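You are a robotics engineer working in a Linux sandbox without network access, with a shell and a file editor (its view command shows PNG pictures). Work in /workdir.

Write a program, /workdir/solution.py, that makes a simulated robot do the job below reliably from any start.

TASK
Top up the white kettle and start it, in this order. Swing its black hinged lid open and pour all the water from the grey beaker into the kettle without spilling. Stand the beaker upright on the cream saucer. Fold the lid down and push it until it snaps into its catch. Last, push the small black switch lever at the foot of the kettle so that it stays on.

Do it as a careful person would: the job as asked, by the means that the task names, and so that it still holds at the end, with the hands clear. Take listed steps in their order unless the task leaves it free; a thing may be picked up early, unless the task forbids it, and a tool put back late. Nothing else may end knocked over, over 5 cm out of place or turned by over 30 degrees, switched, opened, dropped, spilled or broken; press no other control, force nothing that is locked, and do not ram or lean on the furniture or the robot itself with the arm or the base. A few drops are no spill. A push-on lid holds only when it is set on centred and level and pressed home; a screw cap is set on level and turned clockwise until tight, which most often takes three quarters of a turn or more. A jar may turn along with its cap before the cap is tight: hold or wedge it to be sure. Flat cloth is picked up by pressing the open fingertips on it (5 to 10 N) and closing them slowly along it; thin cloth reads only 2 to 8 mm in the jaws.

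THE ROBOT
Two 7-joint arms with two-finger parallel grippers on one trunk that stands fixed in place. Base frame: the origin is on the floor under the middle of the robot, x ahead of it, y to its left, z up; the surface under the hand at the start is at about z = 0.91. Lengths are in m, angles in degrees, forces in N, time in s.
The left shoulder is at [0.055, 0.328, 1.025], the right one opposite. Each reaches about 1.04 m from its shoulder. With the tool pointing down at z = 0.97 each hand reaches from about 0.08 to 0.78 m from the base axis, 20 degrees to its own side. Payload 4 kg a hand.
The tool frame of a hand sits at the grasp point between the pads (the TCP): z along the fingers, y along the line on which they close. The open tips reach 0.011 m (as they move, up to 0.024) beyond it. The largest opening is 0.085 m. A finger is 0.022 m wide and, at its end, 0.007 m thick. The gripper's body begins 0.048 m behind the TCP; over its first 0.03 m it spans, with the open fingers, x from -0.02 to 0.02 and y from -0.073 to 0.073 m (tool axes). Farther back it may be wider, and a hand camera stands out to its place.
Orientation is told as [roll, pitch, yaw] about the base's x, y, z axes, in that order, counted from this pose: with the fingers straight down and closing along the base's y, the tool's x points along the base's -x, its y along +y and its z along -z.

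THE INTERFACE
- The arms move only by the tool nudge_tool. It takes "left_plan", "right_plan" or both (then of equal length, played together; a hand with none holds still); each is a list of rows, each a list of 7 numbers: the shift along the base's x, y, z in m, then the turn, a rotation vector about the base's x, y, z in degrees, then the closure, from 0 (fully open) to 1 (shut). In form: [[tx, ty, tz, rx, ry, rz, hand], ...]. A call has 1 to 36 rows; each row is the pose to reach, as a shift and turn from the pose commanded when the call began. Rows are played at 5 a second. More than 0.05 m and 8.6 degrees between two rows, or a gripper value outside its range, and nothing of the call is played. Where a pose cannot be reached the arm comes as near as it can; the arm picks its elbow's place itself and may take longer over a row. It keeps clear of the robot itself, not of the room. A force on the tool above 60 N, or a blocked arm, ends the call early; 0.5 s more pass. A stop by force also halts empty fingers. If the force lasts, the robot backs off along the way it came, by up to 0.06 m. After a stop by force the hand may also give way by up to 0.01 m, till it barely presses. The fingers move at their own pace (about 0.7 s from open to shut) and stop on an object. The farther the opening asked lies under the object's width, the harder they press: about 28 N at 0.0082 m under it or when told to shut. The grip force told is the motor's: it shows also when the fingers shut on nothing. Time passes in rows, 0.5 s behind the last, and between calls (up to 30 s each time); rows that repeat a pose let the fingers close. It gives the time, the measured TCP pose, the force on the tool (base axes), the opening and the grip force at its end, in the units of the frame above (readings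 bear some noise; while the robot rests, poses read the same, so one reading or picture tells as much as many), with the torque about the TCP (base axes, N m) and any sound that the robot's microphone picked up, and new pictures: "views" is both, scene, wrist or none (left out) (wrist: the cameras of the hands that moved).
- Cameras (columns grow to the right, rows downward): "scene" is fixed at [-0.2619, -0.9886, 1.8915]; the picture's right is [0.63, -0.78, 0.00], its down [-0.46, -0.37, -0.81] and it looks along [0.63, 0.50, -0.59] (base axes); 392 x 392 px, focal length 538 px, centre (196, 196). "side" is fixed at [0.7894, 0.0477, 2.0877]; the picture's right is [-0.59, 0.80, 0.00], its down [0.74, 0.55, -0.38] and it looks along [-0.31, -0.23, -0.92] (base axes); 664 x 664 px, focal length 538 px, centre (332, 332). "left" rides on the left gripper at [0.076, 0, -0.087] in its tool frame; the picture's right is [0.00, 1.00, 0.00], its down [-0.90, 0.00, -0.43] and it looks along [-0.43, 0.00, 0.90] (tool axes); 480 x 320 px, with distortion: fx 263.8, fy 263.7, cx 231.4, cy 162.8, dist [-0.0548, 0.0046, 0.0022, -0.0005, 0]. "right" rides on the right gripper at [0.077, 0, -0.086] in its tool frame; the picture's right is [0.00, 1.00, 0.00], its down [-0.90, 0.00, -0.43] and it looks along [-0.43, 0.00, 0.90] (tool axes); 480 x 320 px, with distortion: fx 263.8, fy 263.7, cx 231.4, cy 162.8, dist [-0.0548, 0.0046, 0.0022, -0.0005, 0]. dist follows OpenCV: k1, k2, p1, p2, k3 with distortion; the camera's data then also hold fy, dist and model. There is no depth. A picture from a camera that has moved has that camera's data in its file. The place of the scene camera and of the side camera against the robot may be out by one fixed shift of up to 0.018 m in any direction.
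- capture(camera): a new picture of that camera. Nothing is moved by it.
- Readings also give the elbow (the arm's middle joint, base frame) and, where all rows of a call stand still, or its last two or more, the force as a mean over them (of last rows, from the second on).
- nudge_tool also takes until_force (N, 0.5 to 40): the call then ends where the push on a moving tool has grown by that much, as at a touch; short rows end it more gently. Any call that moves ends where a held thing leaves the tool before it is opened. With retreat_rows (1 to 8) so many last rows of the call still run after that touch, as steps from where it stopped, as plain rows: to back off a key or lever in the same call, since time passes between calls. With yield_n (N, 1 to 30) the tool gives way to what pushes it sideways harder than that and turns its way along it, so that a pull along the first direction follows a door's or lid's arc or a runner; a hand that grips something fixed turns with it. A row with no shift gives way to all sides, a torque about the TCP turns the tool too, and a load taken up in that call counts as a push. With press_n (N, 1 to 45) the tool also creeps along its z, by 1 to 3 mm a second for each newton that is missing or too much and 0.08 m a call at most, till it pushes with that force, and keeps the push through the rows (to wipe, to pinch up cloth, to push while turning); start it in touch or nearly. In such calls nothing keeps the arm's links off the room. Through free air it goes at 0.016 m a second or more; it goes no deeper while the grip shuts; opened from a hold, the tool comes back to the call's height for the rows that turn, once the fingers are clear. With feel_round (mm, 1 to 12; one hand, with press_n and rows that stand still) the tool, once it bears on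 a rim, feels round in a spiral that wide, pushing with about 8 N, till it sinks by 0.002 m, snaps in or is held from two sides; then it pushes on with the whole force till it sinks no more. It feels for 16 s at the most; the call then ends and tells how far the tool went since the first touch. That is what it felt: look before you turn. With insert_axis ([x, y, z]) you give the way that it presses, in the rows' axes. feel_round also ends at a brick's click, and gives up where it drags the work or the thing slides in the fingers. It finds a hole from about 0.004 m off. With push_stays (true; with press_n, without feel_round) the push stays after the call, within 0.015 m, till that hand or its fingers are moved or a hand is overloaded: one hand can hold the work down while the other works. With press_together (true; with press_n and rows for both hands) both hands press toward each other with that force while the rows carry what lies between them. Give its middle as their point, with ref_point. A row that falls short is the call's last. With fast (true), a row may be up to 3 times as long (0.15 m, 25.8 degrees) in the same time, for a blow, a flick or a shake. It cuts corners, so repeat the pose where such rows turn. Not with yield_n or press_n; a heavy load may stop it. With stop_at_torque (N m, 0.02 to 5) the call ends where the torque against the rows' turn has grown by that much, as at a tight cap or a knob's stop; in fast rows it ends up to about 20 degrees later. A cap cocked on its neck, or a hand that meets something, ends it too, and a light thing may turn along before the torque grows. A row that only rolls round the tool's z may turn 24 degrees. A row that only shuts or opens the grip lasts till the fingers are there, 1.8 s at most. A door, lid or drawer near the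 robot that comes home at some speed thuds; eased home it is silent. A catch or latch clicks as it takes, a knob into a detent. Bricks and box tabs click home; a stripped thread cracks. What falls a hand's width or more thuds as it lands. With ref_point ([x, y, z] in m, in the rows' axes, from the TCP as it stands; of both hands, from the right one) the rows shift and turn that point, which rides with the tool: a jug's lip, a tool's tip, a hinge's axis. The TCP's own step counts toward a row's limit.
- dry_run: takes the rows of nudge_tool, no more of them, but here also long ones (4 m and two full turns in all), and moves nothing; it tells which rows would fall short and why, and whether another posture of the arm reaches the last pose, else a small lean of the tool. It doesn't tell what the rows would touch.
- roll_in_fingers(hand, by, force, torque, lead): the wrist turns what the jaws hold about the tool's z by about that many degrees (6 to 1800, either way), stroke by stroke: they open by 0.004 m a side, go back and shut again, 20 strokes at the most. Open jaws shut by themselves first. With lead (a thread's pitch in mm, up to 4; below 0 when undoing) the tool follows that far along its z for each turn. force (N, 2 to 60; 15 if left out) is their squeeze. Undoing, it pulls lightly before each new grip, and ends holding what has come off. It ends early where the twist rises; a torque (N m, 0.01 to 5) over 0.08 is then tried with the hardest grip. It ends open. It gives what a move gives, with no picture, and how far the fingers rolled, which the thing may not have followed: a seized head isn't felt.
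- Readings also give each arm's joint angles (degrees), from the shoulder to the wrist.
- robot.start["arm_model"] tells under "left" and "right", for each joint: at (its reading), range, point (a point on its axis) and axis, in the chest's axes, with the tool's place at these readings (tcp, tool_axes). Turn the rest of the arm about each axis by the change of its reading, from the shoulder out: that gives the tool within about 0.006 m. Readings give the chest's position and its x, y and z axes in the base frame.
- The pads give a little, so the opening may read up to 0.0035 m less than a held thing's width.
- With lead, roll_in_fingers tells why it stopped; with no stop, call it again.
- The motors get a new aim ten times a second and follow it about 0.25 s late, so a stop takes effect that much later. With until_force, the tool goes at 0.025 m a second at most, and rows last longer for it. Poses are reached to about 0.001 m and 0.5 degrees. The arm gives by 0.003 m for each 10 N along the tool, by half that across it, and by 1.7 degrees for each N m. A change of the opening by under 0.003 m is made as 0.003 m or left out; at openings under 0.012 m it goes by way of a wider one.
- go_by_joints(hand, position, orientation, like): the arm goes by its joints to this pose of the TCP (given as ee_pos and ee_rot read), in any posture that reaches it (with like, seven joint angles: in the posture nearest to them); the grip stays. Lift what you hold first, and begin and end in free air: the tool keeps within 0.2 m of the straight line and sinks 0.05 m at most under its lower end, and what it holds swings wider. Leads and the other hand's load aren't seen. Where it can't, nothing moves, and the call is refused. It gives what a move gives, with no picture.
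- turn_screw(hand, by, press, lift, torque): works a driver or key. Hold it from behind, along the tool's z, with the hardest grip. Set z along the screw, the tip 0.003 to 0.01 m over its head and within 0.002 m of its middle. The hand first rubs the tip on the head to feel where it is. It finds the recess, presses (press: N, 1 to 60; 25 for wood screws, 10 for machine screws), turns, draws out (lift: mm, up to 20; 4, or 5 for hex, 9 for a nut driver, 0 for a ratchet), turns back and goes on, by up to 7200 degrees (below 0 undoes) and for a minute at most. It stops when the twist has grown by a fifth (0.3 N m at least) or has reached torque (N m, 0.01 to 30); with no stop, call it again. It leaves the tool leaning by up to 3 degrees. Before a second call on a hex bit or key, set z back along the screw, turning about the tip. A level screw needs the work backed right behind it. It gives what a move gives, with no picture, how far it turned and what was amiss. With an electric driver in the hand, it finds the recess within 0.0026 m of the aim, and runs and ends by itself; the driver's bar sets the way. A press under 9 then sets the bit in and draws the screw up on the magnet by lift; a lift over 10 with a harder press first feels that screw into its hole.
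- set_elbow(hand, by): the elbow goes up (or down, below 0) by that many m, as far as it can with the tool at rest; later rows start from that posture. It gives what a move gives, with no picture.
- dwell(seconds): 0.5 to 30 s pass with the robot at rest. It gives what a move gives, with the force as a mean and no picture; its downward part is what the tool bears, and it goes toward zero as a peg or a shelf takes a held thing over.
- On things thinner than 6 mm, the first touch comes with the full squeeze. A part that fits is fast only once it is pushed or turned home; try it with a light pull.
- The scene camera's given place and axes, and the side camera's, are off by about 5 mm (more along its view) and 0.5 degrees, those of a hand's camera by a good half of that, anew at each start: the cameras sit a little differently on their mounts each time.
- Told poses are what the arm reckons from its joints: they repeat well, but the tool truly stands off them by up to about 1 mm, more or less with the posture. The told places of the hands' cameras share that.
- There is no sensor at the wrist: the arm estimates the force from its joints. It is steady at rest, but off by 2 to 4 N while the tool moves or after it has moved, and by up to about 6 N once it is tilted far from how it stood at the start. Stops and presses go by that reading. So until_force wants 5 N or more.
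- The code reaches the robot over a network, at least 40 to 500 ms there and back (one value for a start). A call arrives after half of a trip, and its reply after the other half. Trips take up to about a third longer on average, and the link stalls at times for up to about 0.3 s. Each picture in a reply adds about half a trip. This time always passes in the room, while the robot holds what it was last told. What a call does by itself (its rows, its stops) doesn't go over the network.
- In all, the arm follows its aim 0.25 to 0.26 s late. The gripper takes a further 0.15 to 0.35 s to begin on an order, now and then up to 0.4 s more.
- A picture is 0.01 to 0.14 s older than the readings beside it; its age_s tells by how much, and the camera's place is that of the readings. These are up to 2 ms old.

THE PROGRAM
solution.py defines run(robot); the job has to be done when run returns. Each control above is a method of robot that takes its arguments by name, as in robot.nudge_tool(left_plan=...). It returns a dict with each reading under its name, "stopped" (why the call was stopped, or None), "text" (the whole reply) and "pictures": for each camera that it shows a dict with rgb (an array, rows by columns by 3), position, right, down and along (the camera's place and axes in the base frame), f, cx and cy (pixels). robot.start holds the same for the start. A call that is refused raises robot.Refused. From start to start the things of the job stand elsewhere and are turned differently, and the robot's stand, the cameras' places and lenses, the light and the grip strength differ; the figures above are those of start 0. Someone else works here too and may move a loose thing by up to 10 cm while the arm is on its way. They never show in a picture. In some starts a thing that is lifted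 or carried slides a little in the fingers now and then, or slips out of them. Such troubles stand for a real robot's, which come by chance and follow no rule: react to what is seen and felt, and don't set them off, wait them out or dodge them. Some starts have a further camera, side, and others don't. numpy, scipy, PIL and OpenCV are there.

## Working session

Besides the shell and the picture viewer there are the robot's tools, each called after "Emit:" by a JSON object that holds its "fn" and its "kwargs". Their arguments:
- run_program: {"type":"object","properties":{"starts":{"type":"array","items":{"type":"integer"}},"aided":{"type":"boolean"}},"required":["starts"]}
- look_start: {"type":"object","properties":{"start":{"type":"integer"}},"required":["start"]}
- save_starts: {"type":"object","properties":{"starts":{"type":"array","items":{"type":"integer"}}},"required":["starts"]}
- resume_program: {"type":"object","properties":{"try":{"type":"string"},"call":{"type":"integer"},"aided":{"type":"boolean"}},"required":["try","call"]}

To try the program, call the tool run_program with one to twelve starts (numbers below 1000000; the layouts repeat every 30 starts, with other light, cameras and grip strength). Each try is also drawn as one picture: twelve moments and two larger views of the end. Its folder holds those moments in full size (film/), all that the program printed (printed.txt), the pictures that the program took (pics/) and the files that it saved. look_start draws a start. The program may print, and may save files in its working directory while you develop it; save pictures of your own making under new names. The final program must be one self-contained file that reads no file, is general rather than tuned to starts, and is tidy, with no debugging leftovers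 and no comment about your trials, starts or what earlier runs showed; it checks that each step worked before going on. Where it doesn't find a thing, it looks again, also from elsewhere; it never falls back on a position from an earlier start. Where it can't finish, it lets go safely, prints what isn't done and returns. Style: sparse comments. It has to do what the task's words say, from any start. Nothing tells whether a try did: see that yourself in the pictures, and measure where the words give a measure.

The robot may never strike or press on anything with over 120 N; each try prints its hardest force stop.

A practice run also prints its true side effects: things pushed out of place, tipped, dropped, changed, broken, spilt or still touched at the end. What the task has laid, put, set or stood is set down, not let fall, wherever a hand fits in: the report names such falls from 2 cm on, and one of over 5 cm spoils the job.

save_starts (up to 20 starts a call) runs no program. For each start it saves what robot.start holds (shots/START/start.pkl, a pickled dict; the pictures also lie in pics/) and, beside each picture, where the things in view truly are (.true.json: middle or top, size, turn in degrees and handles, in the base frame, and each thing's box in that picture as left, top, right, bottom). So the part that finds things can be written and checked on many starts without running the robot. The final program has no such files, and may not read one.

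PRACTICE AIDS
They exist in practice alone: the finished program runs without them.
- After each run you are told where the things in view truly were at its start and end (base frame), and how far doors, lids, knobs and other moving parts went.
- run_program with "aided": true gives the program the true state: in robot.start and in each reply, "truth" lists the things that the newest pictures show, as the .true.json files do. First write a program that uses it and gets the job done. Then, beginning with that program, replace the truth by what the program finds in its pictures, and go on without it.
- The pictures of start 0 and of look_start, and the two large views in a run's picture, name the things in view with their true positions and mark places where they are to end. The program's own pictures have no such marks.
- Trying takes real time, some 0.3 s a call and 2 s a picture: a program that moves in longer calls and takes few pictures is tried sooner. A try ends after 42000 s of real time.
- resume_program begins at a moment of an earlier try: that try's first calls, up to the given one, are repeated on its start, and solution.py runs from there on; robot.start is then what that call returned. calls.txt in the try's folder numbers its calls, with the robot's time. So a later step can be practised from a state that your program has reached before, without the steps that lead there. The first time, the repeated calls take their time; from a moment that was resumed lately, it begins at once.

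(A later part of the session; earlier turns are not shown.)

```bash
cd /workdir && cat p_view.py p_find.py
```

```text
# ---------------------------------------------------------------- pictures

def ramp(value, zero, one):
    return np.clip((value - zero) / (one - zero), 0, 1)


def arc(radius, z, begin, end, count):
    return radius * heading(np.linspace(begin, end, count)) + z * UP


def ring(radius, z, count=48):
    return arc(radius, z, 0, 360, count + 1)[:-1]


class View:
    """One picture with its camera's place, and a mask of what is hidden in it."""

    def __init__(self, picture):
        self.picture = picture
        self.position = np.array(picture["position"], float)
        self.axes = Rotation.from_matrix(np.array([picture[k] for k in ("right", "down", "along")], float).T).as_matrix()
        self.rgb = cv2.GaussianBlur(np.asarray(picture["rgb"], np.float32), (0, 0), 0.6)
        grey = self.rgb.mean(2)
        self.light = grey / max(np.percentile(grey, 85), 1.0)
        red, green, blue = np.moveaxis(np.log(cv2.GaussianBlur(self.rgb, (0, 0), 0.7) + 4), 2, 0)
        self.redness, self.yellowness = red - green, green - blue
        self.tones = np.dstack([np.sqrt(self.light), self.redness, self.yellowness])
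        self.free = np.pad(np.ones_like(grey[3:-3, 3:-3]), 3)

    def corrected(self, change):
        """The camera's place after a shift (m) and a turn (degrees) in its own axes."""
        return self.position + self.axes @ change[:3], self.axes @ turn(change[3:], 1.0)

    def project(self, points, place=None):
        position, axes = place or (self.position, self.axes)
        c, d = self.picture, (points - position) @ axes
        depth = np.maximum(d[..., 2], 1e-4)
        x, y = np.clip(d[..., 0] / depth, -2, 2), np.clip(d[..., 1] / depth, -2, 2)
        k1, k2, p1, p2, k3 = c.get("dist", np.zeros(5))
        r = x * x + y * y
        gain = 1 + r * (k1 + r * (k2 + r * k3))
        u = x * gain + 2 * p1 * x * y + p2 * (r + 2 * x * x)
        v = y * gain + 2 * p2 * x * y + p1 * (r + 2 * y * y)
        return np.stack([c["cx"] - 0.5 + c["f"] * u, c["cy"] - 0.5 + c.get("fy", c["f"]) * v], -1)

    def scale(self, points):
        """Pixels a metre at these points."""
        return self.picture["f"] / np.maximum((points - self.position) @ self.axes[:, 2], 0.02)

    @staticmethod
    def sample(image, pixels):
        flat = pixels.reshape(len(pixels), -1, 2).astype(np.float32)
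        values = cv2.remap(image.astype(np.float32), flat, None, cv2.INTER_LINEAR, borderMode=cv2.BORDER_CONSTANT)
        return values.reshape(*pixels.shape[:-1], *image.shape[2:])

    def mean(self, image, points, weights=1.0):
        """The picture's mean over each row of points, and the share of them that is in sight."""
        pixels = self.project(points)
        free = self.sample(self.free, pixels) * weights
        return (self.sample(image, pixels) * free).sum(-1) / (free.sum(-1) + 1e-6), free.mean(-1)

    def facing(self, spots, points):
        """The points set about each spot, with their x towards the camera."""
        toward = unit((self.position - spots) * [1, 1, 0] + 1e-9 * X)
        return spots[:, None] + points @ np.stack([toward, np.cross(UP, toward), 0 * toward + UP], 1)

    def contrast(self, image, inside, outside):
        (a, seen_a), (b, seen_b) = self.mean(image, inside), self.mean(image, outside)
        return (a - b) * np.minimum(seen_a, seen_b)

    def without(self, parts):
        """The same picture with these convex parts masked."""
        view = copy.copy(self)
        view.free = self.free.copy()
        for points in parts:
            if ((points - self.position) @ self.axes[:, 2]).min() > 0.005:
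                hull = cv2.convexHull(np.round(self.project(points) * 16).astype(np.int32))
                cv2.fillConvexPoly(view.free, hull, 0, shift=4)
        return view

    def without_balls(self, middles, radii):
        return self.without([middle + ring(radius, 0, 12) @ self.axes.T for middle, radius in zip(middles, radii)])

    def outline(self, points, step=2.5):
        """Evenly spaced points on the silhouette of a convex part, as mixes of its corners, with outward normals."""
        pixels = self.project(points)
        first = cv2.convexHull(pixels.astype(np.float32), returnPoints=False)[:, 0]
        second = np.roll(first, -1)
        sides = pixels[second] - pixels[first] + 1e-9
        ends = np.cumsum(length(sides))
        along = np.arange(step / 2, ends[-1], max(step, ends[-1] / 160))
        i = np.searchsorted(ends, along)
        share = (1 - (ends[i] - along) / length(sides[i]))[:, None]
        return (first[i], second[i], share), unit(sides[i][:, ::-1] * [1, -1])

    def edges(self, pixels, normals, rising, reach):
        """Where the strongest edge lies along each normal (pixels), and its strength: in rising light, or else in any tone."""
        steps = np.arange(-reach - 1, reach + 1.01, 0.5)
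        line = pixels[:, None] + steps[:, None] * normals[:, None]
        side = (normals[:, ::-1] * [1, -1])[:, None]
        profile = sum(self.sample(self.tones, line + s * side) for s in (-1, 0, 1)) / 3
        slope = profile[:, 2:] - profile[:, :-2]
        strength = np.where(np.reshape(rising, (-1, 1)), np.maximum(slope[..., 0], 0), length(slope * [0.6, 0.8, 0.8]))
        peak = (strength[:, 1:-1] >= strength[:, :-2]) & (strength[:, 1:-1] > strength[:, 2:])
        i = np.argmax(strength[:, 1:-1] * peak * np.exp(-0.5 * (steps[2:-2] / reach) ** 2), 1) + 1
        a, b, c = (strength[np.arange(len(i)), i + k] for k in (-1, 0, 1))
        offset = steps[i + 1] + 0.25 * (a - c) / np.minimum(a - 2 * b + c, -1e-9)
        found = peak.any(1)
        return np.where(found, offset, 0), b * found

    def in_sight(self, pixels, normals):
        return np.minimum(self.sample(self.free, pixels + 2 * normals), self.sample(self.free, pixels - 2 * normals)) > 0.99


def mix(points, corners):
    first, second, share = corners
    return points[first] + (points[second] - points[first]) * share


Fit = namedtuple("Fit", "values share count")


def fit_edges(view, trace, guess, spread, reaches, faint=0.02):
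    """Moves a model's outline onto the edges of a picture.

    trace(values) gives a function from values to the outline's pixels, their normals, and where the light rises along
    them. The fit tells the share of the outline that lies on an edge, and the number of its points.
    """
    guess, spread = np.array(guess, float), np.array(spread, float)
    values, share, count = guess.copy(), 0.0, 0
    for reach in reaches:
        pixels, normals, rising = trace(values)
        count = len(normals)
        if count < 15:
            return Fit(values, 0.0, count)
        here = pixels(values)
        offsets, strength = view.edges(here, normals, rising, reach)
        weights = ramp(strength, faint, 4 * faint)
        J = np.stack([((pixels(values + 0.01 * s) - here) * normals).sum(1) / 0.01 for s in np.diag(spread)], 1)
        step = np.zeros(len(values))
        for width in (reach, reach / 2, reach / 3, reach / 3):
            w = weights / (1 + ((offsets - J @ step) / max(width, 0.8)) ** 2) ** 2
            step = np.linalg.solve((J.T * w) @ J + np.eye(len(step)), (J.T * w) @ offsets - (values - guess) / spread)
        values = values + step * spread
        share = float(np.mean((np.abs(offsets - J @ step) < 1.2) & (weights > 0.25)))
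    return Fit(values, share, count)


def best_fit(view, trace, guess, spread, reach, faint=0.02):
    """The best of fits that begin with searches of different widths."""
    fits = []
    for first in (reach, reach / 2, reach / 4):
        reaches = np.round(np.geomspace(max(first, 3), 2, 3 + int(first > 6) + int(first > 12)))
        fits.append(fit_edges(view, trace, guess, spread, reaches, faint))
        if fits[-1].share > 0.85:
            break
    return max(fits, key=lambda fit: fit.share)


# ---------------------------------------------------------------- finding things roughly

def grid(middle, reach, step):
    steps = np.arange(-round(reach / step), round(reach / step) + 1) * step
    spots = np.stack(np.meshgrid(steps, steps, 0.0), -1).reshape(-1, 3)
    return level(middle, 0.0) + spots[length(spots) <= reach]


def peaks(score, spots, least, count=3):
    """The best spots, at least a beaker's width apart."""
    scores = score(spots)
    for _ in range(count):
        best = spots[np.argmax(scores)]
        if scores.max() < least:
            return
        near = grid(best, 0.016, 0.002)
        yield near[np.argmax(score(near))]
        scores[length(spots - best) < 2 * BEAKER_RADIUS] = -np.inf


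def body_radius(z):
    return np.interp(z, [BODY_FOOT, MOUTH], [0.079, 0.060])


def kettle_score(views, spots):
    """A black top and a black foot, each against something lighter, with white between them."""
    top = np.r_[ring(0.04, 1.125, 10), ring(0.018, 1.125, 4)], arc(0.076, 1.125, 80, 280, 12)
    foot = arc(0.084, 0.926, -70, 70, 12), arc(0.112, COUNTER, -70, 70, 12)
    body = np.concatenate([arc(body_radius(z), z, -55, 55, 6) for z in (0.96, 1.0, 1.04, 1.08)])
    total = 0.0
    for view in views:
        black, pale = ramp(view.light, 0.36, 0.2), ramp(view.light, 0.35, 0.6) * ramp(view.redness, 0.16, 0.1)
        white, seen = view.mean(pale, view.facing(spots, body))
        total = total + (white - 0.7) * seen
        for inside, outside in (top, foot):
            total = total + view.contrast(black, view.facing(spots, inside), view.facing(spots, outside))
    return total


def kettle_yaw(views, spot):
    """The turn that puts handle and lever on something darker than what lies beside them."""
    yaws = np.arange(-180, 180, 3.0)
    line = np.linspace(0, 1, 4, endpoint=False)[:, None, None] * np.diff(HANDLE, axis=0) + HANDLE[:-1]
    black = np.r_[line.reshape(-1, 3), [LEVER_PAD - back * LEVER_OUT for back in (-0.004, 0, 0.004, 0.008, 0.012)]]
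    points, total = spot + black @ inverse(turn(UP, yaws)), 0.0
    for view in views:
        rays = points[:, :, None] + unit(view.position - points)[:, :, None] * np.linspace(0.015, 0.3, 20)[:, None]
        clear = post(spot, 0.074, MOUTH + 0.012, 0.1)(rays.reshape(-1, 3).T).reshape(rays.shape[:3]).min(2) > 0
        shade, pixels = np.log(view.light + 0.05), view.project(points)
        across = 0.02 * view.scale(spot + UP) * ring(1, 0, 8)[:, :2]
        around = view.sample(shade, pixels[:, :, None] + across)
        sides = np.minimum(around[..., :4], around[..., 4:]).max(-1)
        ridge = ramp(sides - view.sample(shade, pixels), 0.2, 0.7) * ramp(view.sample(view.light, pixels), 0.6, 0.4)
        total = total + ((ridge - 0.3) * clear * view.sample(view.free, pixels)).mean(1)
    total = gaussian_filter1d(total, 1.0, mode="wrap")
    return float(yaws[np.argmax(total)])


def against_wood(view, kettle):
    """Lightness, redness and yellowness of a picture against those of the worktop in front of the kettle."""
    pixels = view.project(level(grid(kettle.at([-0.2, -0.12, 0]), 0.2, 0.01), COUNTER))
    pixels = pixels[view.sample(view.free, pixels) > 0.99]
    wood = 0.8, 0.18, 0.25
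    if len(pixels) > 40:
        colours = np.array([view.sample(image, pixels) for image in (view.light, view.redness, view.yellowness)])
        wood = np.median(colours[:, colours[1] >= np.percentile(colours[1], 20)], 1)
    return view.light / wood[0], view.redness - wood[1], view.yellowness - wood[2]


def patch_score(view, match, wood, inside, outside):
    (filled, seen), (spread, seen_round) = view.mean(match, inside), view.mean(match, outside)
    backed = 0.6 + 0.4 * view.mean(wood, outside)[0]
    return ((filled - spread) * backed - 0.15) * np.sqrt(seen * seen_round)


def upright(view, spots, radius, low, high):
    """Points within and round the silhouette of a standing cylinder."""
    wide = radius + 0.012
    inside = np.r_[arc(0.8 * radius, low, -90, 90, 7), arc(0.8 * radius, high, 90, 270, 7),
                   ring(0.75 * radius, (low + high) / 2, 8), ring(0.3 * radius, high, 3)]
    sides = [[0, s * wide, z] for s in (1, -1) for z in np.linspace(low, high, 5)[1:-1]]
    outside = np.r_[arc(wide, low, -90, 90, 8), arc(wide, high, 90, 270, 8), sides]
    return view.facing(spots, inside), view.facing(spots, outside)


def beaker_score(view, kettle, spots):
    light, red, yellow = against_wood(view, kettle)
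    grey = ramp(red, -0.05, -0.1) * ramp(yellow, -0.1, -0.2) * ramp(light, 1.35, 1.1)
    shape = upright(view, spots, BEAKER_RADIUS, COUNTER + 0.004, COUNTER + BEAKER_HEIGHT)
    return patch_score(view, grey, ramp(red, -0.1, -0.05), *shape)


def saucer_score(view, kettle, spots):
    light, red, yellow = against_wood(view, kettle)
    cream = ramp(red, -0.06, -0.11) * ramp(yellow, -0.36, -0.27) * ramp(light, 0.6, 0.9)
    inside = np.r_[ring(0.064, SAUCER_RIM - 0.003, 20), ring(0.04, SAUCER_WELL, 8)]
    shape = spots[:, None] + inside, spots[:, None] + ring(0.087, SAUCER_RIM, 24)
    return patch_score(view, cream, ramp(red, -0.1, -0.05), *shape)


def bottle_score(view, kettle, spots):
    yellow = ramp(view.yellowness, 0.6, 0.9) * ramp(view.redness, 0.36, 0.24)
    return view.contrast(yellow, *upright(view, spots, 0.014, BOTTLE_TOP - 0.014, BOTTLE_TOP))


def likely_spots(score, view, kettle, least, count=3):
    """Places on the worktop round the kettle that look like the thing."""
    spots = grid(kettle.at([-0.18, -0.1, 0]), 0.45, 0.008)
    spots = spots[(length(spots - level(kettle.origin, 0)) > 0.1) & ((spots - kettle.origin) @ kettle.axes[:, 0] < 0.17)]
    return peaks(lambda spots: score(view, kettle, spots), spots, least, count)
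```

```bash
cd /workdir && cat p_fit.py; cat f_100.txt | cut -c1-200; ls -la runs/017_start20 runs/017_start12
```

```text
# ---------------------------------------------------------------- measuring things by their outlines

# Straight pieces of an open finger's silhouette in the tool frame (mm), with the background to their left.
FINGER = np.array([[6.7, 42.3, 9.8, -4.6, 42.4, 10.0], [-9.3, 42.1, 3.0, -9.3, 42.1, -24.4],
                   [7.4, 55.7, -21.9, 7.3, 55.7, -10.8], [7.1, 56.0, -0.7, 7.2, 53.5, 4.7],
                   [13.2, 53.6, -31.2, 13.0, 51.2, -29.3], [13.0, 55.3, -35.1, 13.1, 54.3, -31.6],
                   [8.0, 65.7, -34.1, 8.2, 60.4, -32.3], [13.3, 68.0, -35.7, 13.5, 63.8, -36.1],
                   [-10.5, 43.5, -26.4, -10.6, 46.2, -26.4], [10.8, 48.7, 8.1, 10.6, 43.2, 7.8]]).reshape(-1, 2, 3) / 1000


def fit_mount(view, pose):
    """How the hand's camera really sits, from where the open fingers show in its picture."""
    pieces = np.concatenate([FINGER, FINGER[:, ::-1] * [1, -1, 1]]) @ pose[1].T + pose[0]
    counts = np.maximum(length(np.diff(view.project(pieces), axis=1))[:, 0] / 2.5, 3).astype(int)
    points = np.concatenate([a + (b - a) * ((np.arange(n) + 0.5) / n)[:, None] for (a, b), n in zip(pieces, counts)])
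    onward = points + 0.01 * np.repeat(pieces[:, 1] - pieces[:, 0], counts, 0)

    def pixels(change, which=points):
        return view.project(which, view.corrected(change))

    def trace(change):
        return pixels, unit(pixels(change, onward) - pixels(change))[:, ::-1] * [-1, 1], True

    spread = [0.0025, 0.0025, 0.004, 0.3, 0.3, 0.3]
    fits = [fit_edges(view, trace, np.zeros(6), spread, (reach, 10, 5, 3, 2)) for reach in (30, 20, 12)]
    return max(fits, key=lambda fit: fit.share)


def lathe(*profile, count=40):
    return np.concatenate([ring(radius, z, count) for radius, z in profile])


def box(*spans):
    return np.stack(np.meshgrid(*spans), -1).reshape(-1, len(spans))


def kettle_shapes():
    """Convex parts: the white body, its mouth, the lid and its knob, and the other black ones."""
    mouth = np.r_[lathe((0.055, 1.1205), (0.055, 1.1215)), [[0, 0.076, 1.121]]]
    lid = lathe((0.0536, 1.1194), (0.058, 1.122), (0.058, 1.127), (0.039, 1.1317), (0.015, 1.1333))
    lid[:, 1] = np.minimum(lid[:, 1], 0.0421)
    ball = 0.011 * lathe(*heading(np.arange(-90.0, 91, 30))[:, :2], count=12)
    along_lever = turn(UP, bearing(LEVER_OUT)).T
    return [lathe((0.0794, BODY_FOOT), (0.0712, 1.03), (0.0605, 1.12)), mouth, lid,
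            KNOB + lathe((0.011, -0.0038), (0.011, 0.0034), count=16),
            lathe((0.0887, 0.9103), (0.0887, 0.9316)), lathe((0.079, 0.926), (0.0794, BODY_FOOT)),
            box((0.096, 0.125), (-0.012, 0.012), (0.9466, 0.9502)) @ along_lever,
            box((0.076, 0.096), (-0.0046, 0.0046), (0.945, 0.951)) @ along_lever,
            box((-0.014, 0.014), (-0.064, -0.056), (1.116, 1.1275)),
            *[np.r_[a + ball, b + ball] for a, b in zip(HANDLE, HANDLE[1:])]]


KETTLE_SHAPES = kettle_shapes()


def kettle_parts(kettle):
    return [kettle.on_lid(s, kettle.lid) if i in (2, 3) else kettle.at(s) for i, s in enumerate(KETTLE_SHAPES)]


def first_hit(view, parts, points):
    """Which part the ray through each point meets first, or -1."""
    rays, depths = points - view.position, []
    for part in parts:
        planes = ConvexHull(part).equations
        speed = rays @ planes[:, :3].T + 1e-12
        depth = -(planes[:, :3] @ view.position + planes[:, 3]) / speed
        enter, leave = np.where(speed < 0, depth, 0).max(-1), np.where(speed > 0, depth, 9).min(-1)
        depths.append(np.where(enter < leave, enter, np.inf))
    return np.where(np.isfinite(depths).any(0), np.argmin(depths, 0), -1)


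def fit_kettle(view, guess):
    """The kettle's place and its lid's angle, from the borders of its black parts."""

    def trace(values):
        parts = kettle_parts(Kettle(*values))
        corners, normals = zip(*[view.outline(part) for part in parts])
        owner = np.concatenate([np.full(len(n), i) for i, n in enumerate(normals)])
        normals = np.concatenate(normals)

        def outline(values):
            return np.concatenate([mix(part, c) for part, c in zip(kettle_parts(Kettle(*values)), corners)])

        points = outline(values)
        aside = (normals @ view.axes[:, :2].T) / view.scale(points)[:, None]
        inner, outer = first_hit(view, parts, np.stack([points - aside, points + 2 * aside]))
        keep = (inner == owner) & ((inner > 1) != (outer > 1)) & (inner != 1) & (outer != 1)
        keep &= view.in_sight(view.project(points), normals)
        normals = (normals * np.where(inner > 1, 1, -1)[:, None])[keep]
        return lambda values: view.project(outline(values)[keep]), normals, True

    reach = 0.014 * float(view.scale(guess.at(KNOB)))
    lid = LID_AJAR / 2 if guess.lid < 8 else guess.lid
    return best_fit(view, trace, [*guess.origin[:2], guess.yaw, 0.0, lid], [0.01, 0.01, 4, 0.001, 3], reach)


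BEAKER_SHAPE = lathe((BEAKER_RADIUS, 0), (BEAKER_RADIUS - 0.001, -BEAKER_HEIGHT + 0.004), (0.032, -BEAKER_HEIGHT))
BOTTLE_SHAPE = lathe((BOTTLE_RADIUS, COUNTER), (BOTTLE_RADIUS, 1.06), (0.016, BOTTLE_TOP))
SAUCER_SHAPE = lathe((SAUCER_RADIUS, SAUCER_RIM), (SAUCER_RADIUS, SAUCER_RIM - 0.002), count=60)


def fit_rings(view, place, parts, rising, spread, reach, faint):
    """Fits the outlines of convex parts, which place(points, values) sets in the room."""
    def trace(values):
        corners, normals = zip(*[view.outline(place(part, values)) for part in parts])
        points = np.concatenate([mix(part, c) for part, c in zip(parts, corners)])
        signs = np.repeat(rising, [len(n) for n in normals])
        normals = np.concatenate(normals)
        keep = view.in_sight(view.project(place(points, values)), normals)
        return lambda values: view.project(place(points[keep], values)), normals[keep], signs[keep]

    return best_fit(view, trace, np.zeros(len(spread)), spread, reach, faint)


def shifted(points, values):
    """Points of the beaker after a shift (m) and a tip (degrees) about its grip."""
    tip = turn(np.asarray(values)[..., 3:] @ np.eye(3)[:2], 1.0)
    return (points + GRIP_DEPTH * UP) @ inverse(tip) - GRIP_DEPTH * UP + values[..., None, :3]


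def fit_beaker(view, rim, loose=False):
    """The middle of a standing beaker's rim, and its axis."""
    def place(points, values):
        return rim + shifted(points, values)

    spread = [0.01, 0.01, 0.004, 4, 4] if loose else [0.01, 0.01, 0.001, 0.01, 0.01]
    parts = ring(BEAKER_BORE, 0), BEAKER_SHAPE
    fit = fit_rings(view, place, parts, (True, False), spread, 0.01 * float(view.scale(rim)), 0.008)
    middle, above = place(np.array([0 * UP, UP]), fit.values)
    return fit._replace(values=(middle, above - middle))


def in_hand(pose, hold, points):
    return pose[0] + (hold.rim + points @ hold.axes.T) @ pose[1].T


def fit_hold(view, pose, hold):
    """How the beaker sits between the fingers: the shift and tip that put most of its rim on edges."""
    pixels = np.stack(np.meshgrid(*map(np.arange, view.light.shape[::-1])), -1)
    outward = unit(pixels - view.project(in_hand(pose, hold, 0 * UP)) + 1e-6)
    strength = length(view.sample(view.tones, pixels + outward) - view.sample(view.tones, pixels - outward))
    strength /= cv2.dilate(strength, np.ones((5, 5), np.uint8)) + 0.025
    edges = cv2.GaussianBlur(strength ** 2, (0, 0), 0.7)
    points = np.r_[ring(BEAKER_BORE, 0), ring(BEAKER_RADIUS, 0), arc(BEAKER_RADIUS, -0.004, 135, 225, 13)]
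    rng, span = np.random.default_rng(0), np.array([0.01, 0.001, 0.01, 0.5, 15])
    trials = rng.uniform(-1, 1, (4000, 5)) * np.linspace(0, 1, 4000)[:, None] ** 0.5
    for spread in (0.12, 0.08, 0.05, 0.03, 0.02):
        scores = view.mean(edges, in_hand(pose, hold, shifted(points, trials * span)))[0]
        best = trials[np.argsort(0.02 * length(trials) - scores)[:30]]
        trials = np.r_[best, np.repeat(best, 30, 0) + rng.normal(size=(900, 5)) * spread * [1, 4, 1, 4, 1]]
    middle, above = in_hand(pose, hold, shifted(np.array([0 * UP, UP]), best[0] * span))
    return Fit(hold_of(pose, middle, above - middle), float(scores.max()), len(points))


def water_line(view, pose, hold):
    """How clearly a level line shows on the far inner wall of the upright beaker in the hand."""
    wall = np.array([arc(BEAKER_BORE - 0.02 * depth, -depth, -65, 65, 120) for depth in np.arange(0.01, 0.086, 0.001)])
    tones = view.sample(view.tones, view.project(in_hand(pose, hold, wall))).reshape(len(wall), 20, 6, 3).mean(2)
    steps = length(tones[2:] - tones[:-2])
    profile = np.median(np.maximum(steps[:-1], steps[1:]), axis=1)
    return float((profile[5:-5] / np.maximum(profile[:-10], profile[10:])).max())


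def fit_saucer(view, spot):
    def place(points, values):
        return points + level(spot, 0) + values

    reach = 0.01 * float(view.scale(level(spot, SAUCER_RIM)))
    fit = fit_rings(view, place, [SAUCER_SHAPE], [False], [0.01, 0.01, 0.001], reach, 0.015)
    return fit._replace(values=level(spot + fit.values, 0))


def lamp_is_lit(view, kettle):
    pixels = view.project(kettle.at(LEVER_PAD - 0.008 * LEVER_OUT) + grid([0, 0], 0.01, 0.001))
    return view.sample(view.light, pixels).max() > 1.0 and np.percentile(view.sample(view.yellowness, pixels), 10) < -0.18


def measure_kettle(view, guess):
    """The kettle close to a guess, with its lid at whatever angle fits best."""
    fits = [fit_kettle(view, guess)]
    fits += [fit_kettle(view, Kettle(*fits[0].values[:3], lid=lid)) for lid in (0, 25, 45, 65, 80)]
    fit = max(fits, key=lambda fit: (fit.share - 0.5) * fit.count)
    return Kettle(*fit.values) if fit.share > 0.65 and fit.count > 150 else None


def find_kettle(view, near):
    """The kettle within a hand's width of a guess."""
    for spot in peaks(lambda spots: kettle_score([view], spots), grid(near.origin, 0.1, 0.006), 0.3, 1):
        for yaw in (kettle_yaw([view], spot), near.yaw):
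            kettle = measure_kettle(view, Kettle(*spot[:2], yaw, lid=near.lid))
            if kettle:
                return kettle


def find_beaker(view, kettle, others, saucer):
    """The middle of a standing beaker's rim and its axis, which may lean where it stands on the saucer."""
    for spot in likely_spots(beaker_score, view.without(others), kettle, 0.05):
        fit = fit_beaker(view, level(spot, COUNTER + BEAKER_HEIGHT))
        if saucer is not None and length(level(fit.values[0] - saucer, 0)) < SAUCER_RADIUS + 0.02:
            fit = fit_beaker(view, level(spot, SAUCER_WELL + BEAKER_HEIGHT), loose=True)
        if fit.share > 0.72 and fit.count > 0.08 * view.scale(fit.values[0]):
            return Beaker(*fit.values)


def find_saucer(view, kettle):
    for spot in likely_spots(saucer_score, view, kettle, 0.1):
        fit = fit_saucer(view, spot)
        if fit.share > 0.8 and fit.count > 0.068 * view.scale(level(spot, SAUCER_RIM)):
            return level(fit.values, SAUCER_WELL)


def find_bottle(view, kettle):
    for spot in likely_spots(bottle_score, view, kettle, 0.3, 1):
        if unit(view.position - level(spot, BOTTLE_TOP))[2] > 0.35:
            return spot
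0 OK t27 rep 3 pry_l:0.54(50) swing:0.65 fetch:0.53 pour:0.57 switc:0.55
1 OK t19 rep 3 pry_l:0.48strai(58) swing:0.67 fetch:0.85 pour:0.89 switc:0.53
2 OK t33 rep 4 pry_l:0.54(70) fetch:0.74 pour:0.79 switc:0.56
3 OK t24 rep 3 pry_l:0.54(46) swing:0.62 fetch:0.58 pour:0.57 switc:0.57
4 OK t28 rep 5 pry_l:0.48strai(54) fetch:0.56 pour:0.84 visit:0.51 switc:0.56
5 OK t25 rep 4 pry_l:0.65(43) fetch:0.46strai pour:0.65 visit:0.60 set_d:0.61 switc:0.56
6 OK t36 rep 6 pry_l:0.65(65) fetch:0.82 pour:0.84 switc:0.56
7 OK t28 rep 4 pry_l:0.78(59) fetch:0.97 pour:0.94 switc:0.57
8 OK t23 rep 4 pry_l:0.38strai(67) swing:0.70 fetch:0.74 pour:0.74 switc:0.54
9 OK t22 rep 3 pry_l:0.45strai(53) fetch:0.72 pour:0.87 switc:0.51
10 OK t26 rep 5 pry_l:0.46strai(54) fetch:0.97 pour:0.98 visit:0.37mast set_d:0.66 switc:0.55
11 OK t26 rep 4 pry_l:0.82(64) fetch:0.95 pour:0.92 switc:0.56
12 OK t28 rep 5 pry_l:0.48strai(53) fetch:0.92 pour:0.90 switc:0.49lever
runs/017_start12:
total 22688
drwxr-xr-x  2 agent agent     4096 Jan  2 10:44 .
drwxr-xr-x 37 agent agent     4096 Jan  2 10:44 ..
-rw-r--r--  1 agent agent     2978 Jan  1  1970 calls.txt
-rw-r--r--  1 agent agent  1301780 Jan  1  1970 film.png
-rw-r--r--  1 agent agent 21821053 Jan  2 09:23 log.pkl
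-rw-r--r--  1 agent agent    15511 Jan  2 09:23 out.txt
-rw-r--r--  1 agent agent      220 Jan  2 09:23 printed.txt
-rw-r--r--  1 agent agent    73093 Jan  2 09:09 solution.py

runs/017_start20:
total 18892
drwxr-xr-x  2 agent agent     4096 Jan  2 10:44 .
drwxr-xr-x 37 agent agent     4096 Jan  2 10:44 ..
-rw-r--r--  1 agent agent     3506 Jan  1  1970 calls.txt
-rw-r--r--  1 agent agent  1152008 Jan  1  1970 film.png
-rw-r--r--  1 agent agent 18077525 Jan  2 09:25 log.pkl
-rw-r--r--  1 agent agent    18271 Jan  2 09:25 out.txt
-rw-r--r--  1 agent agent      324 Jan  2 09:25 printed.txt
-rw-r--r--  1 agent agent    73093 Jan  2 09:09 solution.py
```

```bash
cd /workdir && cat runs/017_start12/out.txt | cut -c1-230 | sed -n 1,125p; cat fk.sh mk.sh; cat fake.py
```

```text
   0.0 == locate_kettle
   0.0 == visit
   0.0     plan direct cost 0.03 worst 0.94 straight wrist {'yaw': 0.127, 'pitch': 24.0, 'distance': 0.391} [ -70   25 -101   90   24   95  150]
   0.0     plan repost cost 0.01 worst 1.00 other arm {'yaw': -14.0, 'pitch': 30.0, 'distance': 0.379} [-91  -8 -63 106 -43  23  41]
   8.3     repost off by 4 miss 0.001 
   8.3     plan direct cost 0.00 worst 1.00 reach {'yaw': -15.0, 'pitch': 29.0, 'distance': 0.381} [-87  -7 -60 106 -40  22  39]
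  10.0   pic 0 locate_kettle/visit/look
  10.0     kettle share 0.95 n 341 lid -0.2 err [-1.4  1.   0.1 -0.6 -0.2] tilt 0
  10.0     kettle share 0.94 n 342 lid -0.2 err [-1.4  1.1  0.1 -0.6 -0.2] tilt 0
  10.0     survey beaker None None saucer [-0.2  0.3] bottle [ 0.053 -0.215]
  10.0 == pry_lid
  10.0     plan direct cost 10.63 worst -1.89 beaker {'pry': 41.0, 'yaw': 25.0, 'pitch': 15.0} [-86  -8 -60 107 -41  21  38]
  10.0     plan repost cost 0.26 worst 0.84 joint range {'pry': 52.0, 'yaw': -1.0, 'pitch': 15.0} [-21  33 -67  95 -76 -93  72]
  23.1     repost off by 2 miss 0.001 
  23.1     plan direct cost 0.19 worst 0.81 reach {'pry': 53.0, 'yaw': -6.0, 'pitch': 20.0} [-20  31 -64  95 -77 -91  71]
  26.2   pic 1 open_lid/pry_lid/approach/check_kettle/look
  26.2     kettle share 0.97 n 347 lid 0.1 err [-1.1  0.8  0.2 -0.3  0.1] tilt 0
  30.3   pic 2 open_lid/pry_lid/approach/check_kettle/look
  30.3     kettle share 0.94 n 33 lid 0.6 err [-2.8  0.7  0.4 -0.1  0.6] tilt 0
  37.6     send {'until_force': 7} p [ 0.76  -0.516  1.147] F [ 1.   2.5 -0.3] w 0.04 stopped in row 9 (right hand): the force on the tool changed by as much as was asked; the commanded pose now lies on the row's line, as far alon
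  37.6     touch at 0.2 mm
  51.8 == swing_lid
  51.8     plan direct cost 0.01 worst 0.97 reach {'yaw': -5.0, 'pitch': 27.0} [-16  33 -62  84 -81 -94  78]
  54.6   pic 3 open_lid/swing_lid/approach/check_kettle/look
  54.6     kettle share 0.96 n 349 lid 1.4 err [-0.5  1.5  0.2 -0.1 -1.5] tilt 0
  57.5   pic 4 open_lid/swing_lid/approach/check_kettle/look
  57.5     kettle share 0.90 n 238 lid 2.9 err [-0.5  2.5  0.5  0.4 -0. ] tilt 0
  65.1     send {'until_force': 7} p [ 0.759 -0.508  1.169] F [-4.   0.9 -4.4] w 0.0238 
  79.9   pic 5 open_lid/swing_lid/see_lid/look
  79.9     kettle share 0.90 n 344 lid 81.9 err [-0.6  0.7  0.6 -0.8  0.1] tilt 0
  79.9     kettle share 0.84 n 304 lid -6.1 err [ -0.5   0.5   0.3  -0.8 -87.9] tilt 0
  79.9     kettle share 0.89 n 345 lid 81.8 err [-0.7  0.7  0.5 -0.8  0. ] tilt 0
  79.9     survey beaker None None saucer [-0.2  0.3] bottle [ 0.049 -0.217]
  79.9 == pour
  79.9 == fetch_beaker
  79.9 == visit
  79.9     plan direct cost 0.01 worst 0.97 reach {'yaw': -20.0, 'pitch': 60.0, 'distance': 0.374} [-16  30 -64  74 -91 -93  90]
  85.6   pic 6 pour/fetch_beaker/locate/visit/look
  85.6     survey beaker None None saucer [-1.8  0.2] bottle [ 0.049 -0.217]
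  85.6 == visit
  85.6     plan direct cost 0.00 worst 1.00 reach {'yaw': 38.0, 'pitch': 59.0, 'distance': 0.389} [ -82   33 -127   97 -126  -89  120]
  90.5   pic 7 pour/fetch_beaker/locate/visit/look
  90.5     survey beaker None None saucer [-1.1  0.7] bottle [ 0.049 -0.217]
  90.5 == visit
  90.5     plan direct cost 0.11 worst 0.72 joint range {'yaw': -38.0, 'pitch': 60.0, 'distance': 0.32} [ -65   34 -152  103 -142  -86  134]
  90.5     plan repost cost 0.01 worst 0.95 joint range {'yaw': -20.0, 'pitch': 60.0, 'distance': 0.345} [-123   43 -156  113 -139  -88  129]
  96.0   pic 8 pour/fetch_beaker/locate/visit/look
  96.0     survey beaker [-0.4  0.3] z 1.0057 tilt 0.0 saucer [-0.4 -0. ] bottle [ 0.049 -0.217]
  96.0     plan direct cost 0.18 worst 0.76 joint range {'yaw': -109.0, 'pitch': 12.0, 'set_yaw': -71.0, 'way': 13.0, 'way_end': -24.0, 'lean': 16.0, 'height': 0.036} [-102   39 -152  117 -132  -98   93]
  96.0     plan repost cost 0.12 worst 0.92 joint range {'yaw': -108.0, 'pitch': 12.0, 'set_yaw': -78.0, 'way': 17.0, 'way_end': -27.0, 'lean': 17.0, 'height': 0.037} [-116  -39 -123   98 -143  -96   61]
 110.2   pic 9 pour/fetch_beaker/look
 110.2     survey beaker [-1.  -1.4] z 1.0040 tilt 0.0 saucer [-0.4 -0. ] bottle [ 0.049 -0.217]
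 113.2   pic 10 pour/fetch_beaker/look
 113.2     survey beaker None None saucer [-0.4 -0. ] bottle [ 0.049 -0.217]
 113.2 !! TROUBLE the beaker is not where it was @ pour/fetch_beaker
 113.2 == let_go
 118.8 == locate_kettle
 118.8 == visit
 118.8     plan direct cost 0.02 worst 0.88 joint range {'yaw': -20.0, 'pitch': 20.0, 'distance': 0.381} [-123  -42 -139   90 -145 -105   53]
 123.3   pic 11 locate_kettle/visit/look
 123.3     kettle share 0.93 n 335 lid 81.8 err [-1.3  0.2 -0.2 -1.2  0. ] tilt 0
 123.3     kettle share 0.83 n 330 lid 5.6 err [ -1.1   0.4   0.   -1.2 -76.2] tilt 0
 123.3     kettle share 0.79 n 325 lid 72.9 err [-1.2  0.4  0.  -1.2 -8.9] tilt 0
 123.3     kettle share 0.93 n 335 lid 81.8 err [-1.3  0.2 -0.2 -1.2  0. ] tilt 0
 123.3     survey beaker None None saucer [-0.4 -0. ] bottle [ 0.042 -0.214]
 123.3 == pour
 123.3 == fetch_beaker
 123.3 == visit
 123.3     plan direct cost 0.01 worst 0.92 joint range {'yaw': -12.0, 'pitch': 44.0, 'distance': 0.357} [-123   13 -125  125  -70  -26   70]
 128.3   pic 12 pour/fetch_beaker/locate/visit/look
 128.3     survey beaker None None saucer [-1.4  0.4] bottle [ 0.042 -0.214]
 128.3 == visit
 128.3     plan direct cost 0.02 worst 0.90 joint range {'yaw': 45.0, 'pitch': 60.0, 'distance': 0.344} [-120   38 -153  126 -124  -62  120]
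 133.2   pic 13 pour/fetch_beaker/locate/visit/look
 133.2     survey beaker None None saucer [-1.4  0.4] bottle [ 0.042 -0.214]
 133.2 == visit
 133.2     plan direct cost 0.00 worst 1.00 reach {'yaw': -32.0, 'pitch': 56.0, 'distance': 0.38} [ -73   35 -147  111 -146  -73  149]
 140.0   pic 14 pour/fetch_beaker/locate/visit/look
 140.0     survey beaker None None saucer [-1.4  0.4] bottle [ 0.042 -0.214]
 140.0 == visit
 140.0     plan direct cost 0.00 worst 1.00 reach {'yaw': -33.0, 'pitch': 52.0, 'distance': 0.381} [ -69   45  -94   64 -111  -83  145]
 143.7   pic 15 pour/fetch_beaker/locate/visit/look
 143.7     survey beaker None None saucer [-2.2 -0.4] bottle [ 0.042 -0.214]
 143.7 == visit
 143.7     plan direct cost 0.03 worst 0.91 joint range {'yaw': -19.0, 'pitch': 60.0, 'distance': 0.32} [-106   38 -125  101 -119  -78  128]
 147.3   pic 16 pour/fetch_beaker/locate/visit/look
 147.3     survey beaker [-1.1  0.5] z 1.0052 tilt 0.0 saucer [-1.7  0.1] bottle [ 0.042 -0.214]
 147.3     plan direct cost 0.73 worst 0.23 joint range {'yaw': -117.0, 'pitch': 18.0, 'set_yaw': -47.0, 'way': 0.575, 'way_end': -28.0, 'lean': 6.0, 'height': 0.046} [-119   47 -157  118 -137  -89  123]
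 147.3     plan repost cost 0.14 worst 0.97 body {'yaw': -103.0, 'pitch': 13.0, 'set_yaw': -81.0, 'way': 5.0, 'way_end': -35.0, 'lean': 7.0, 'height': 0.044} [-111  -36 -123  102 -142  -94   59]
 161.9     repost off by 3 miss 0.001 
 161.9     plan direct cost 0.12 worst 0.98 joint range {'yaw': -111.0, 'pitch': 12.0, 'set_yaw': -81.0, 'way': 15.0, 'way_end': -36.0, 'lean': 12.0, 'height': 0.041} [-110  -38 -119  102 -143  -93   61]
 167.9   pic 17 pour/fetch_beaker/look
 167.9     survey beaker [-1.1 -1.6] z 1.0039 tilt 0.0 saucer [-1.7  0.1] bottle [ 0.042 -0.214]
 170.9   pic 18 pour/fetch_beaker/look
 170.9     survey beaker None None saucer [-1.7  0.1] bottle [ 0.042 -0.214]
 170.9 !! TROUBLE the beaker is not where it was @ pour/fetch_beaker
 170.9 == let_go
 176.7 == locate_kettle
 176.7 == visit
 176.7     plan direct cost 0.01 worst 0.93 mast {'yaw': -23.0, 'pitch': 30.0, 'distance': 0.399} [-117  -49 -124   88 -152 -101   63]
 181.2   pic 19 locate_kettle/visit/look
 181.2     kettle share 0.86 n 344 lid 81.6 err [-2.   0.8 -0.1 -0.7 -0.2] tilt 0
 181.2     kettle share 0.88 n 271 lid -5.3 err [ -2.    0.9   0.2  -1.2 -87.1] tilt 0
 181.2     kettle share 0.82 n 304 lid 19.7 err [ -1.9   1.    0.2  -0.9 -62.1] tilt 0
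 181.2     kettle share 0.85 n 344 lid 81.6 err [-2.   0.8 -0.1 -0.7 -0.2] tilt 0
 181.2     survey beaker None None saucer [-1.4  0.3] bottle [ 0.049 -0.216]
 181.2 == pour
 181.2 == fetch_beaker
 181.2 == visit
 181.2     plan direct cost 0.00 worst 1.00 reach {'yaw': -11.0, 'pitch': 60.0, 'distance': 0.379} [-100   15 -113  105 -112  -44  111]
 185.8   pic 20 pour/fetch_beaker/locate/visit/look
 185.8     survey beaker None None saucer [-1.9  0.6] bottle [ 0.049 -0.216]
 185.8 == visit
 185.8     plan direct cost 0.00 worst 1.00 reach {'yaw': 39.0, 'pitch': 60.0, 'distance': 0.382} [ -96   30 -128   96 -136  -79  139]
 190.7   pic 21 pour/fetch_beaker/locate/visit/look
 190.7     survey beaker None None saucer [-1.2  1. ] bottle [ 0.049 -0.216]
 190.7 == visit
 190.7     plan direct cost 0.00 worst 1.00 reach {'yaw': -32.0, 'pitch': 55.0, 'distance': 0.381} [ -78   31 -153  104 -149  -79  144]
 197.4   pic 22 pour/fetch_beaker/locate/visit/look
 197.4     survey beaker None None saucer [-1.2  1. ] bottle [ 0.049 -0.216]
 197.4 == visit
 197.4     plan direct cost 0.00 worst 1.00 reach {'yaw': -33.0, 'pitch': 55.0, 'distance': 0.378} [ -71   44  -95   67 -112  -82  145]
 200.9   pic 23 pour/fetch_beaker/locate/visit/look
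 200.9     survey beaker None None saucer [-2.3 -0.3] bottle [ 0.049 -0.216]
 200.9 == visit
#!/bin/bash
export OMP_NUM_THREADS=1 OPENBLAS_NUM_THREADS=1
python3 fake.py $1 $(seq 0 2 29) > f_a.txt 2>&1 &
python3 fake.py $1 $(seq 1 2 29) > f_b.txt 2>&1; wait; sort -n f_a.txt f_b.txt | cut -c1-200
#!/bin/bash
# mk.sh final | dev0 (no pour) | dev1 (pour)
cd /workdir
cat p_core.py p_paths.py p_view.py p_find.py p_fit.py p_arm.py p_job.py > solution.py
if [ "$1" != final ]; then echo "POUR = ${1:3:1}" >> solution.py; cat hook.py $2 >> solution.py; fi
python3 -m py_compile solution.py && wc -l solution.py
"""kinematic replay of the job with true places: python3 fake.py seed starts..."""
import sys,time,os
SRC=os.environ.get('SRC','.')
exec(''.join(open(f'{SRC}/{f}').read() for f in 'p_core.py p_paths.py p_view.py p_find.py p_fit.py p_arm.py p_job.py'.split()))
from dev import load,truth
np.set_printoptions(suppress=True,linewidth=200,precision=2)
VERB=int(os.environ.get('VERB',0))
class Fake:
    class Refused(Exception): pass
    def __init__(s,st): s.start=st;s.ch={a:Chain(st,a) for a in('left','right')};s.q={a:s.ch[a].rest.copy() for a in s.ch};s.w={a:OPEN for a in s.ch};s.reposts=0;s.rng=np.random.default_rng(1)
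    def pose(s,a): p,R=s.ch[a].forward(s.q[a][None])[:2];return p[0],R[0]
    def rep(s):
        r=dict(stopped=None,text='')
        for a in s.ch:
            p,R=s.pose(a);r[a+'_ee_pos']=p;r[a+'_ee_rot']=Rotation.from_matrix(R@FINGERS_DOWN).as_euler('xyz',degrees=True);r[a+'_joint angles']=np.degrees(s.q[a]);r[a+'_grip_width']=s.w[a]
        return r
    def nudge_tool(s,left_plan=None,right_plan=None,**o):
        a='left' if left_plan else 'right';rows=np.array(left_plan or right_plan);p,R=s.pose(a);assert len(rows)<=36
        d=np.diff(np.r_[rows[:1]*0,rows],axis=0);assert length(d[:,:3]).max()<=0.05
        for r in rows: s.q[a]=s.ch[a].follow(s.q[a][None],(p+r[:3],(turn(r[3:6],1.0)@R)[None]),4)[0][0]
        s.w[a]=OPEN*(1-rows[-1,6]) or (0.0235 if JOB.phase=='lid' else 0.0716)
        return s.rep()
    def go_by_joints(s,hand,position,orientation,like):
        R=Rotation.from_euler('xyz',orientation,degrees=True).as_matrix()@FINGERS_DOWN;s.reposts+=1
        s.q[hand]=s.ch[hand].follow((np.radians(like)+s.rng.normal(size=7)*0.08)[None],(np.array(position),R[None]),10)[0][0];return s.rep()
    def dwell(s,seconds): return s.rep()
    def dry_run(s,**k): return dict(text='')
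class J(Job):
    phase='lid';seen=False
    def look(s): return True
    def check_kettle(s): pass
    def see_lid(s):
        if s.arm.clicks: s.kettle.lid=0.
    def survey(s,v):
        s.bottle=s.K.at([.05,-.217,0])
        if s.seen and v:
            s.saucer=s.S
            if not s.hold: s.beaker=s.B
    def kettle_guesses(s): yield s.kettle or s.K
    def fixed_views(s): return []
    def locate(s,*a): s.seen=True;s.phase='beaker';Job.locate(s,*a)
    def set_down(s,spot,*a): Job.set_down(s,spot,*a);s.B=s.beaker
    def pry_lid(s): Job.pry_lid(s);s.kettle.lid=3.
    def shut_lid(s): s.phase='lid';Job.shut_lid(s)
    def prepare(s,*a,**k):
        n=s.robot.reposts
        try: return Job.prepare(s,*a,**k)
        finally:
            f=sys._getframe(1);name=f.f_code.co_name if f.f_code.co_name!='approach' else f.f_back.f_code.co_name
            s.rec.append((name,DIRECT[-1],s.robot.reposts-n))
            if VERB: print('   ',name,'cost %.2f worst %.2f'%(DIRECT[-1].cost,DIRECT[-1].worst),DIRECT[-1].why,{k:round(float(v),3 if abs(v)<1 else 0) for k,v in DIRECT[-1].values.items()},np.degrees(s.arm.joints).round().astype(int),'repost'*(s.robot.reposts-n))
measure_kettle=lambda v,g:g;water_line=lambda *a:0;lamp_is_lit=lambda *a:True
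def fd(a,pose): a.move(pose);return 0.
def ph(a,pose,t): a.move(pose);a.clicks+=1
Arm.feel_down=fd;Arm.push_home=ph
DIRECT=[];_b=Search.best
def best(s,build,ranges,now,*a,repost=False):
    r=_b(s,build,ranges,now,*a,repost=repost)
    if not repost: DIRECT.append(r)
    if VERB>1: print('       ','repost' if repost else 'direct','%.2f %.2f'%(r.cost,r.worst),r.why,np.degrees(r.joints).round().astype(int))
    return r
Search.best=best
def _ti(s,*a): Exception.__init__(s,*a);JOB.tr.append(a[0])
Trouble.__init__=_ti
def one(n,seed):
    global JOB,RANDOM
    RANDOM=np.random.default_rng(seed*100+n);st=load(n);T=truth(n);f=Fake(st);f.start={**st,**f.rep()};JOB=j=J(f);j.rec=[];j.tr=[];l=T['kettle lid'];t0=time.time()
    j.K=Kettle(*l['centre'][:2],bearing(np.array(l['axis'])));b=level(T['ceramic beaker']['centre'],COUNTER+BEAKER_HEIGHT);j.S=level(T['saucer']['centre'],SAUCER_WELL)
    if seed>=100:
        rng=np.random.default_rng(seed*100+n)
        while True:
            db,ds=[rng.uniform(.05,.1)*heading(rng.uniform(0,360))*(seed%2==i) for i in(0,1)];lb,ls=(b+db-j.K.origin)@j.K.axes,(j.S+ds-j.K.origin)@j.K.axes
            if length(level(lb-ls,0))>.12 and length(level(lb,0))>.17 and length(level(ls,0))>.2 and -.41<lb[0]<0 and -.3<lb[1]<.07 and -.38<ls[0] and -.27<ls[1]<.06 and length(level(lb-[.06,-.217,0],0))>.09: break
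        b=b+db;j.S=j.S+ds
    j.B=Beaker(b,UP)
    ok=all(not j.attempt(s) for s in(j.open_lid,j.pour,j.stand_beaker,j.shut_lid,j.switch_on))
    print(n,'OK' if ok else 'FAIL','t%.0f'%(time.time()-t0),'rep',f.reposts,' '.join(f"{a[:5]}:{p.worst:.2f}{p.why[:5].replace(' ','') if p.worst<.5 else ''}"+(f"({p.values['pry']:.0f})" if 'pry' in p.values else '') for a,p,r in j.rec if p.worst<.7 or a in('pry_lid','fetch_beaker','pour')),*j.tr,flush=True)
if __name__=='__main__':
    for n in map(int,sys.argv[2:]): one(n,int(sys.argv[1]))
```

```bash
cd /workdir && grep -n "shut_lid" runs/017_start20/out.txt | head -3; awk 'NR>=95 && NR<=140' runs/017_start20/out.txt | cut -c1-230; grep -h "water line" runs/017_*/out.txt
```

```text
81: 167.7 == shut_lid
85: 175.9   pic 19 shut_lid/swing_lid/approach/check_kettle/look
87: 178.7   pic 20 shut_lid/swing_lid/approach/check_kettle/look
 201.7     kettle share 0.84 n 332 lid 0.6 err [-0.9  3.1  0.1 -0.2 -2.3] tilt 0
 204.7   pic 23 shut_lid/approach/check_kettle/look
 204.7     kettle share 0.91 n 175 lid 3.6 err [-1.2  2.7  0.6 -1.3  0.7] tilt 0
 213.0     send {'until_force': 15} p [0.94  0.285 1.171] F [-1.4  1.7 13.8] w 0.0 heard: click
 213.0     pushed to 2.2 mm
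 215.4 !! TROUBLE the arm fell short @ shut_lid
 215.4 == let_go
 220.8 == locate_kettle
 220.8 == visit
 220.8     plan direct cost 0.00 worst 1.00 straight wrist {'yaw': -3.0, 'pitch': 30.0, 'distance': 0.385} [ 17  25   9  59  22  37 -28]
 223.1   pic 24 locate_kettle/visit/look
 223.1     kettle share 0.91 n 342 lid 0.2 err [-0.9  2.5  0.2 -1.1  0.2] tilt 0
 223.1     kettle share 0.91 n 342 lid 0.2 err [-0.9  2.5  0.2 -1.1  0.2] tilt 0
 223.1     kettle share 0.79 n 318 lid 14.3 err [-0.8  2.5  0.3 -1.5 14.3] tilt 0
 223.1     survey beaker [ 1.5 -0.4] z 1.0091 tilt 0.3 saucer [0.4 1.5] bottle [ 0.042 -0.218]
 223.1 == shut_lid
 223.1     plan direct cost 0.00 worst 0.99 reach {'yaw': 2.0, 'pitch': 30.0} [-1 17 -7 82  8 21 -7]
 227.4   pic 25 shut_lid/approach/check_kettle/look
 227.4     kettle share 0.90 n 341 lid -0.0 err [-0.7  3.3  0.3 -0.6 -0. ] tilt 0
 230.2   pic 26 shut_lid/approach/check_kettle/look
 230.2     kettle share 0.95 n 176 lid 0.8 err [-1.2  2.4  0.7 -1.4  0.8] tilt 0
 238.5     send {'until_force': 15} p [0.941 0.283 1.172] F [-3.2  1.2 10.5] w 0.0 
 244.4     send {'until_force': 25} p [0.941 0.283 1.173] F [-3.1  1.7 -0.7] w 0.0 stops so far: 1 | stopped in row 15 (left hand): the arm was blocked; the commanded pose is now the measured one
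 246.2     send {} p [0.942 0.285 1.176] F [-2.3  1.2 -1.9] w 0.0 stops so far: 1
 250.6     send {'until_force': 38} p [0.941 0.285 1.172] F [ 0.7  2.8 16. ] w 0.0 stops so far: 1
 250.6     pushed to 1.5 mm
 253.1     send {} p [0.889 0.278 1.191] F [-1.   1.3 -1.2] w 0.0 stops so far: 1
 253.1 !! TROUBLE the arm fell short @ shut_lid
 253.1 == let_go
 255.3     send {} p [0.889 0.278 1.19 ] F [-1.   1.4 -1.2] w 0.0248 stops so far: 1
 258.5     send {} p [0.822 0.271 1.313] F [-1.6  2.4 -1.8] w 0.0248 stops so far: 1
 258.5 == locate_kettle
 258.5 == visit
 258.5     plan direct cost 0.00 worst 1.00 straight wrist {'yaw': -3.0, 'pitch': 30.0, 'distance': 0.384} [ 11  29   2  45  16  50 -19]
 260.9     send {} p [0.759 0.282 1.221] F [-2.5  1.8  0.1] w 0.0853 stops so far: 1
 260.9   pic 27 locate_kettle/visit/look
 260.9     kettle share 0.91 n 342 lid 0.1 err [ 0.7  2.9  0.2 -0.9  0.1] tilt 0
 260.9     kettle share 0.91 n 342 lid 0.1 err [ 0.7  2.9  0.2 -0.9  0.1] tilt 0
 260.9     kettle share 0.78 n 315 lid 13.5 err [ 0.9  2.8  0.3 -1.4 13.5] tilt 0
 260.9     survey beaker [ 1.5 -0.4] z 1.0091 tilt 0.3 saucer [0.4 1.5] bottle [ 0.04  -0.218]
 260.9 == shut_lid
 260.9     plan direct cost 0.00 worst 0.99 reach {'yaw': 3.0, 'pitch': 30.0} [  1  17  -5  82  11  21 -10]
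 265.2     send {} p [0.804 0.268 1.266] F [-2.2  2.4 -1.5] w 0.0853 stops so far: 1
 265.2   pic 28 shut_lid/approach/check_kettle/look
 265.2     kettle share 0.91 n 333 lid -0.1 err [ 0.3  3.3  0.2 -0.8 -0.1] tilt 0
 268.0     send {} p [0.89  0.28  1.216] F [-3.8  1.5 -1.6] w 0.0 stops so far: 1
 266.5     water line 1.13
 139.3     water line 1.17
 129.1     water line 1.25
 130.5     water line 1.19
```

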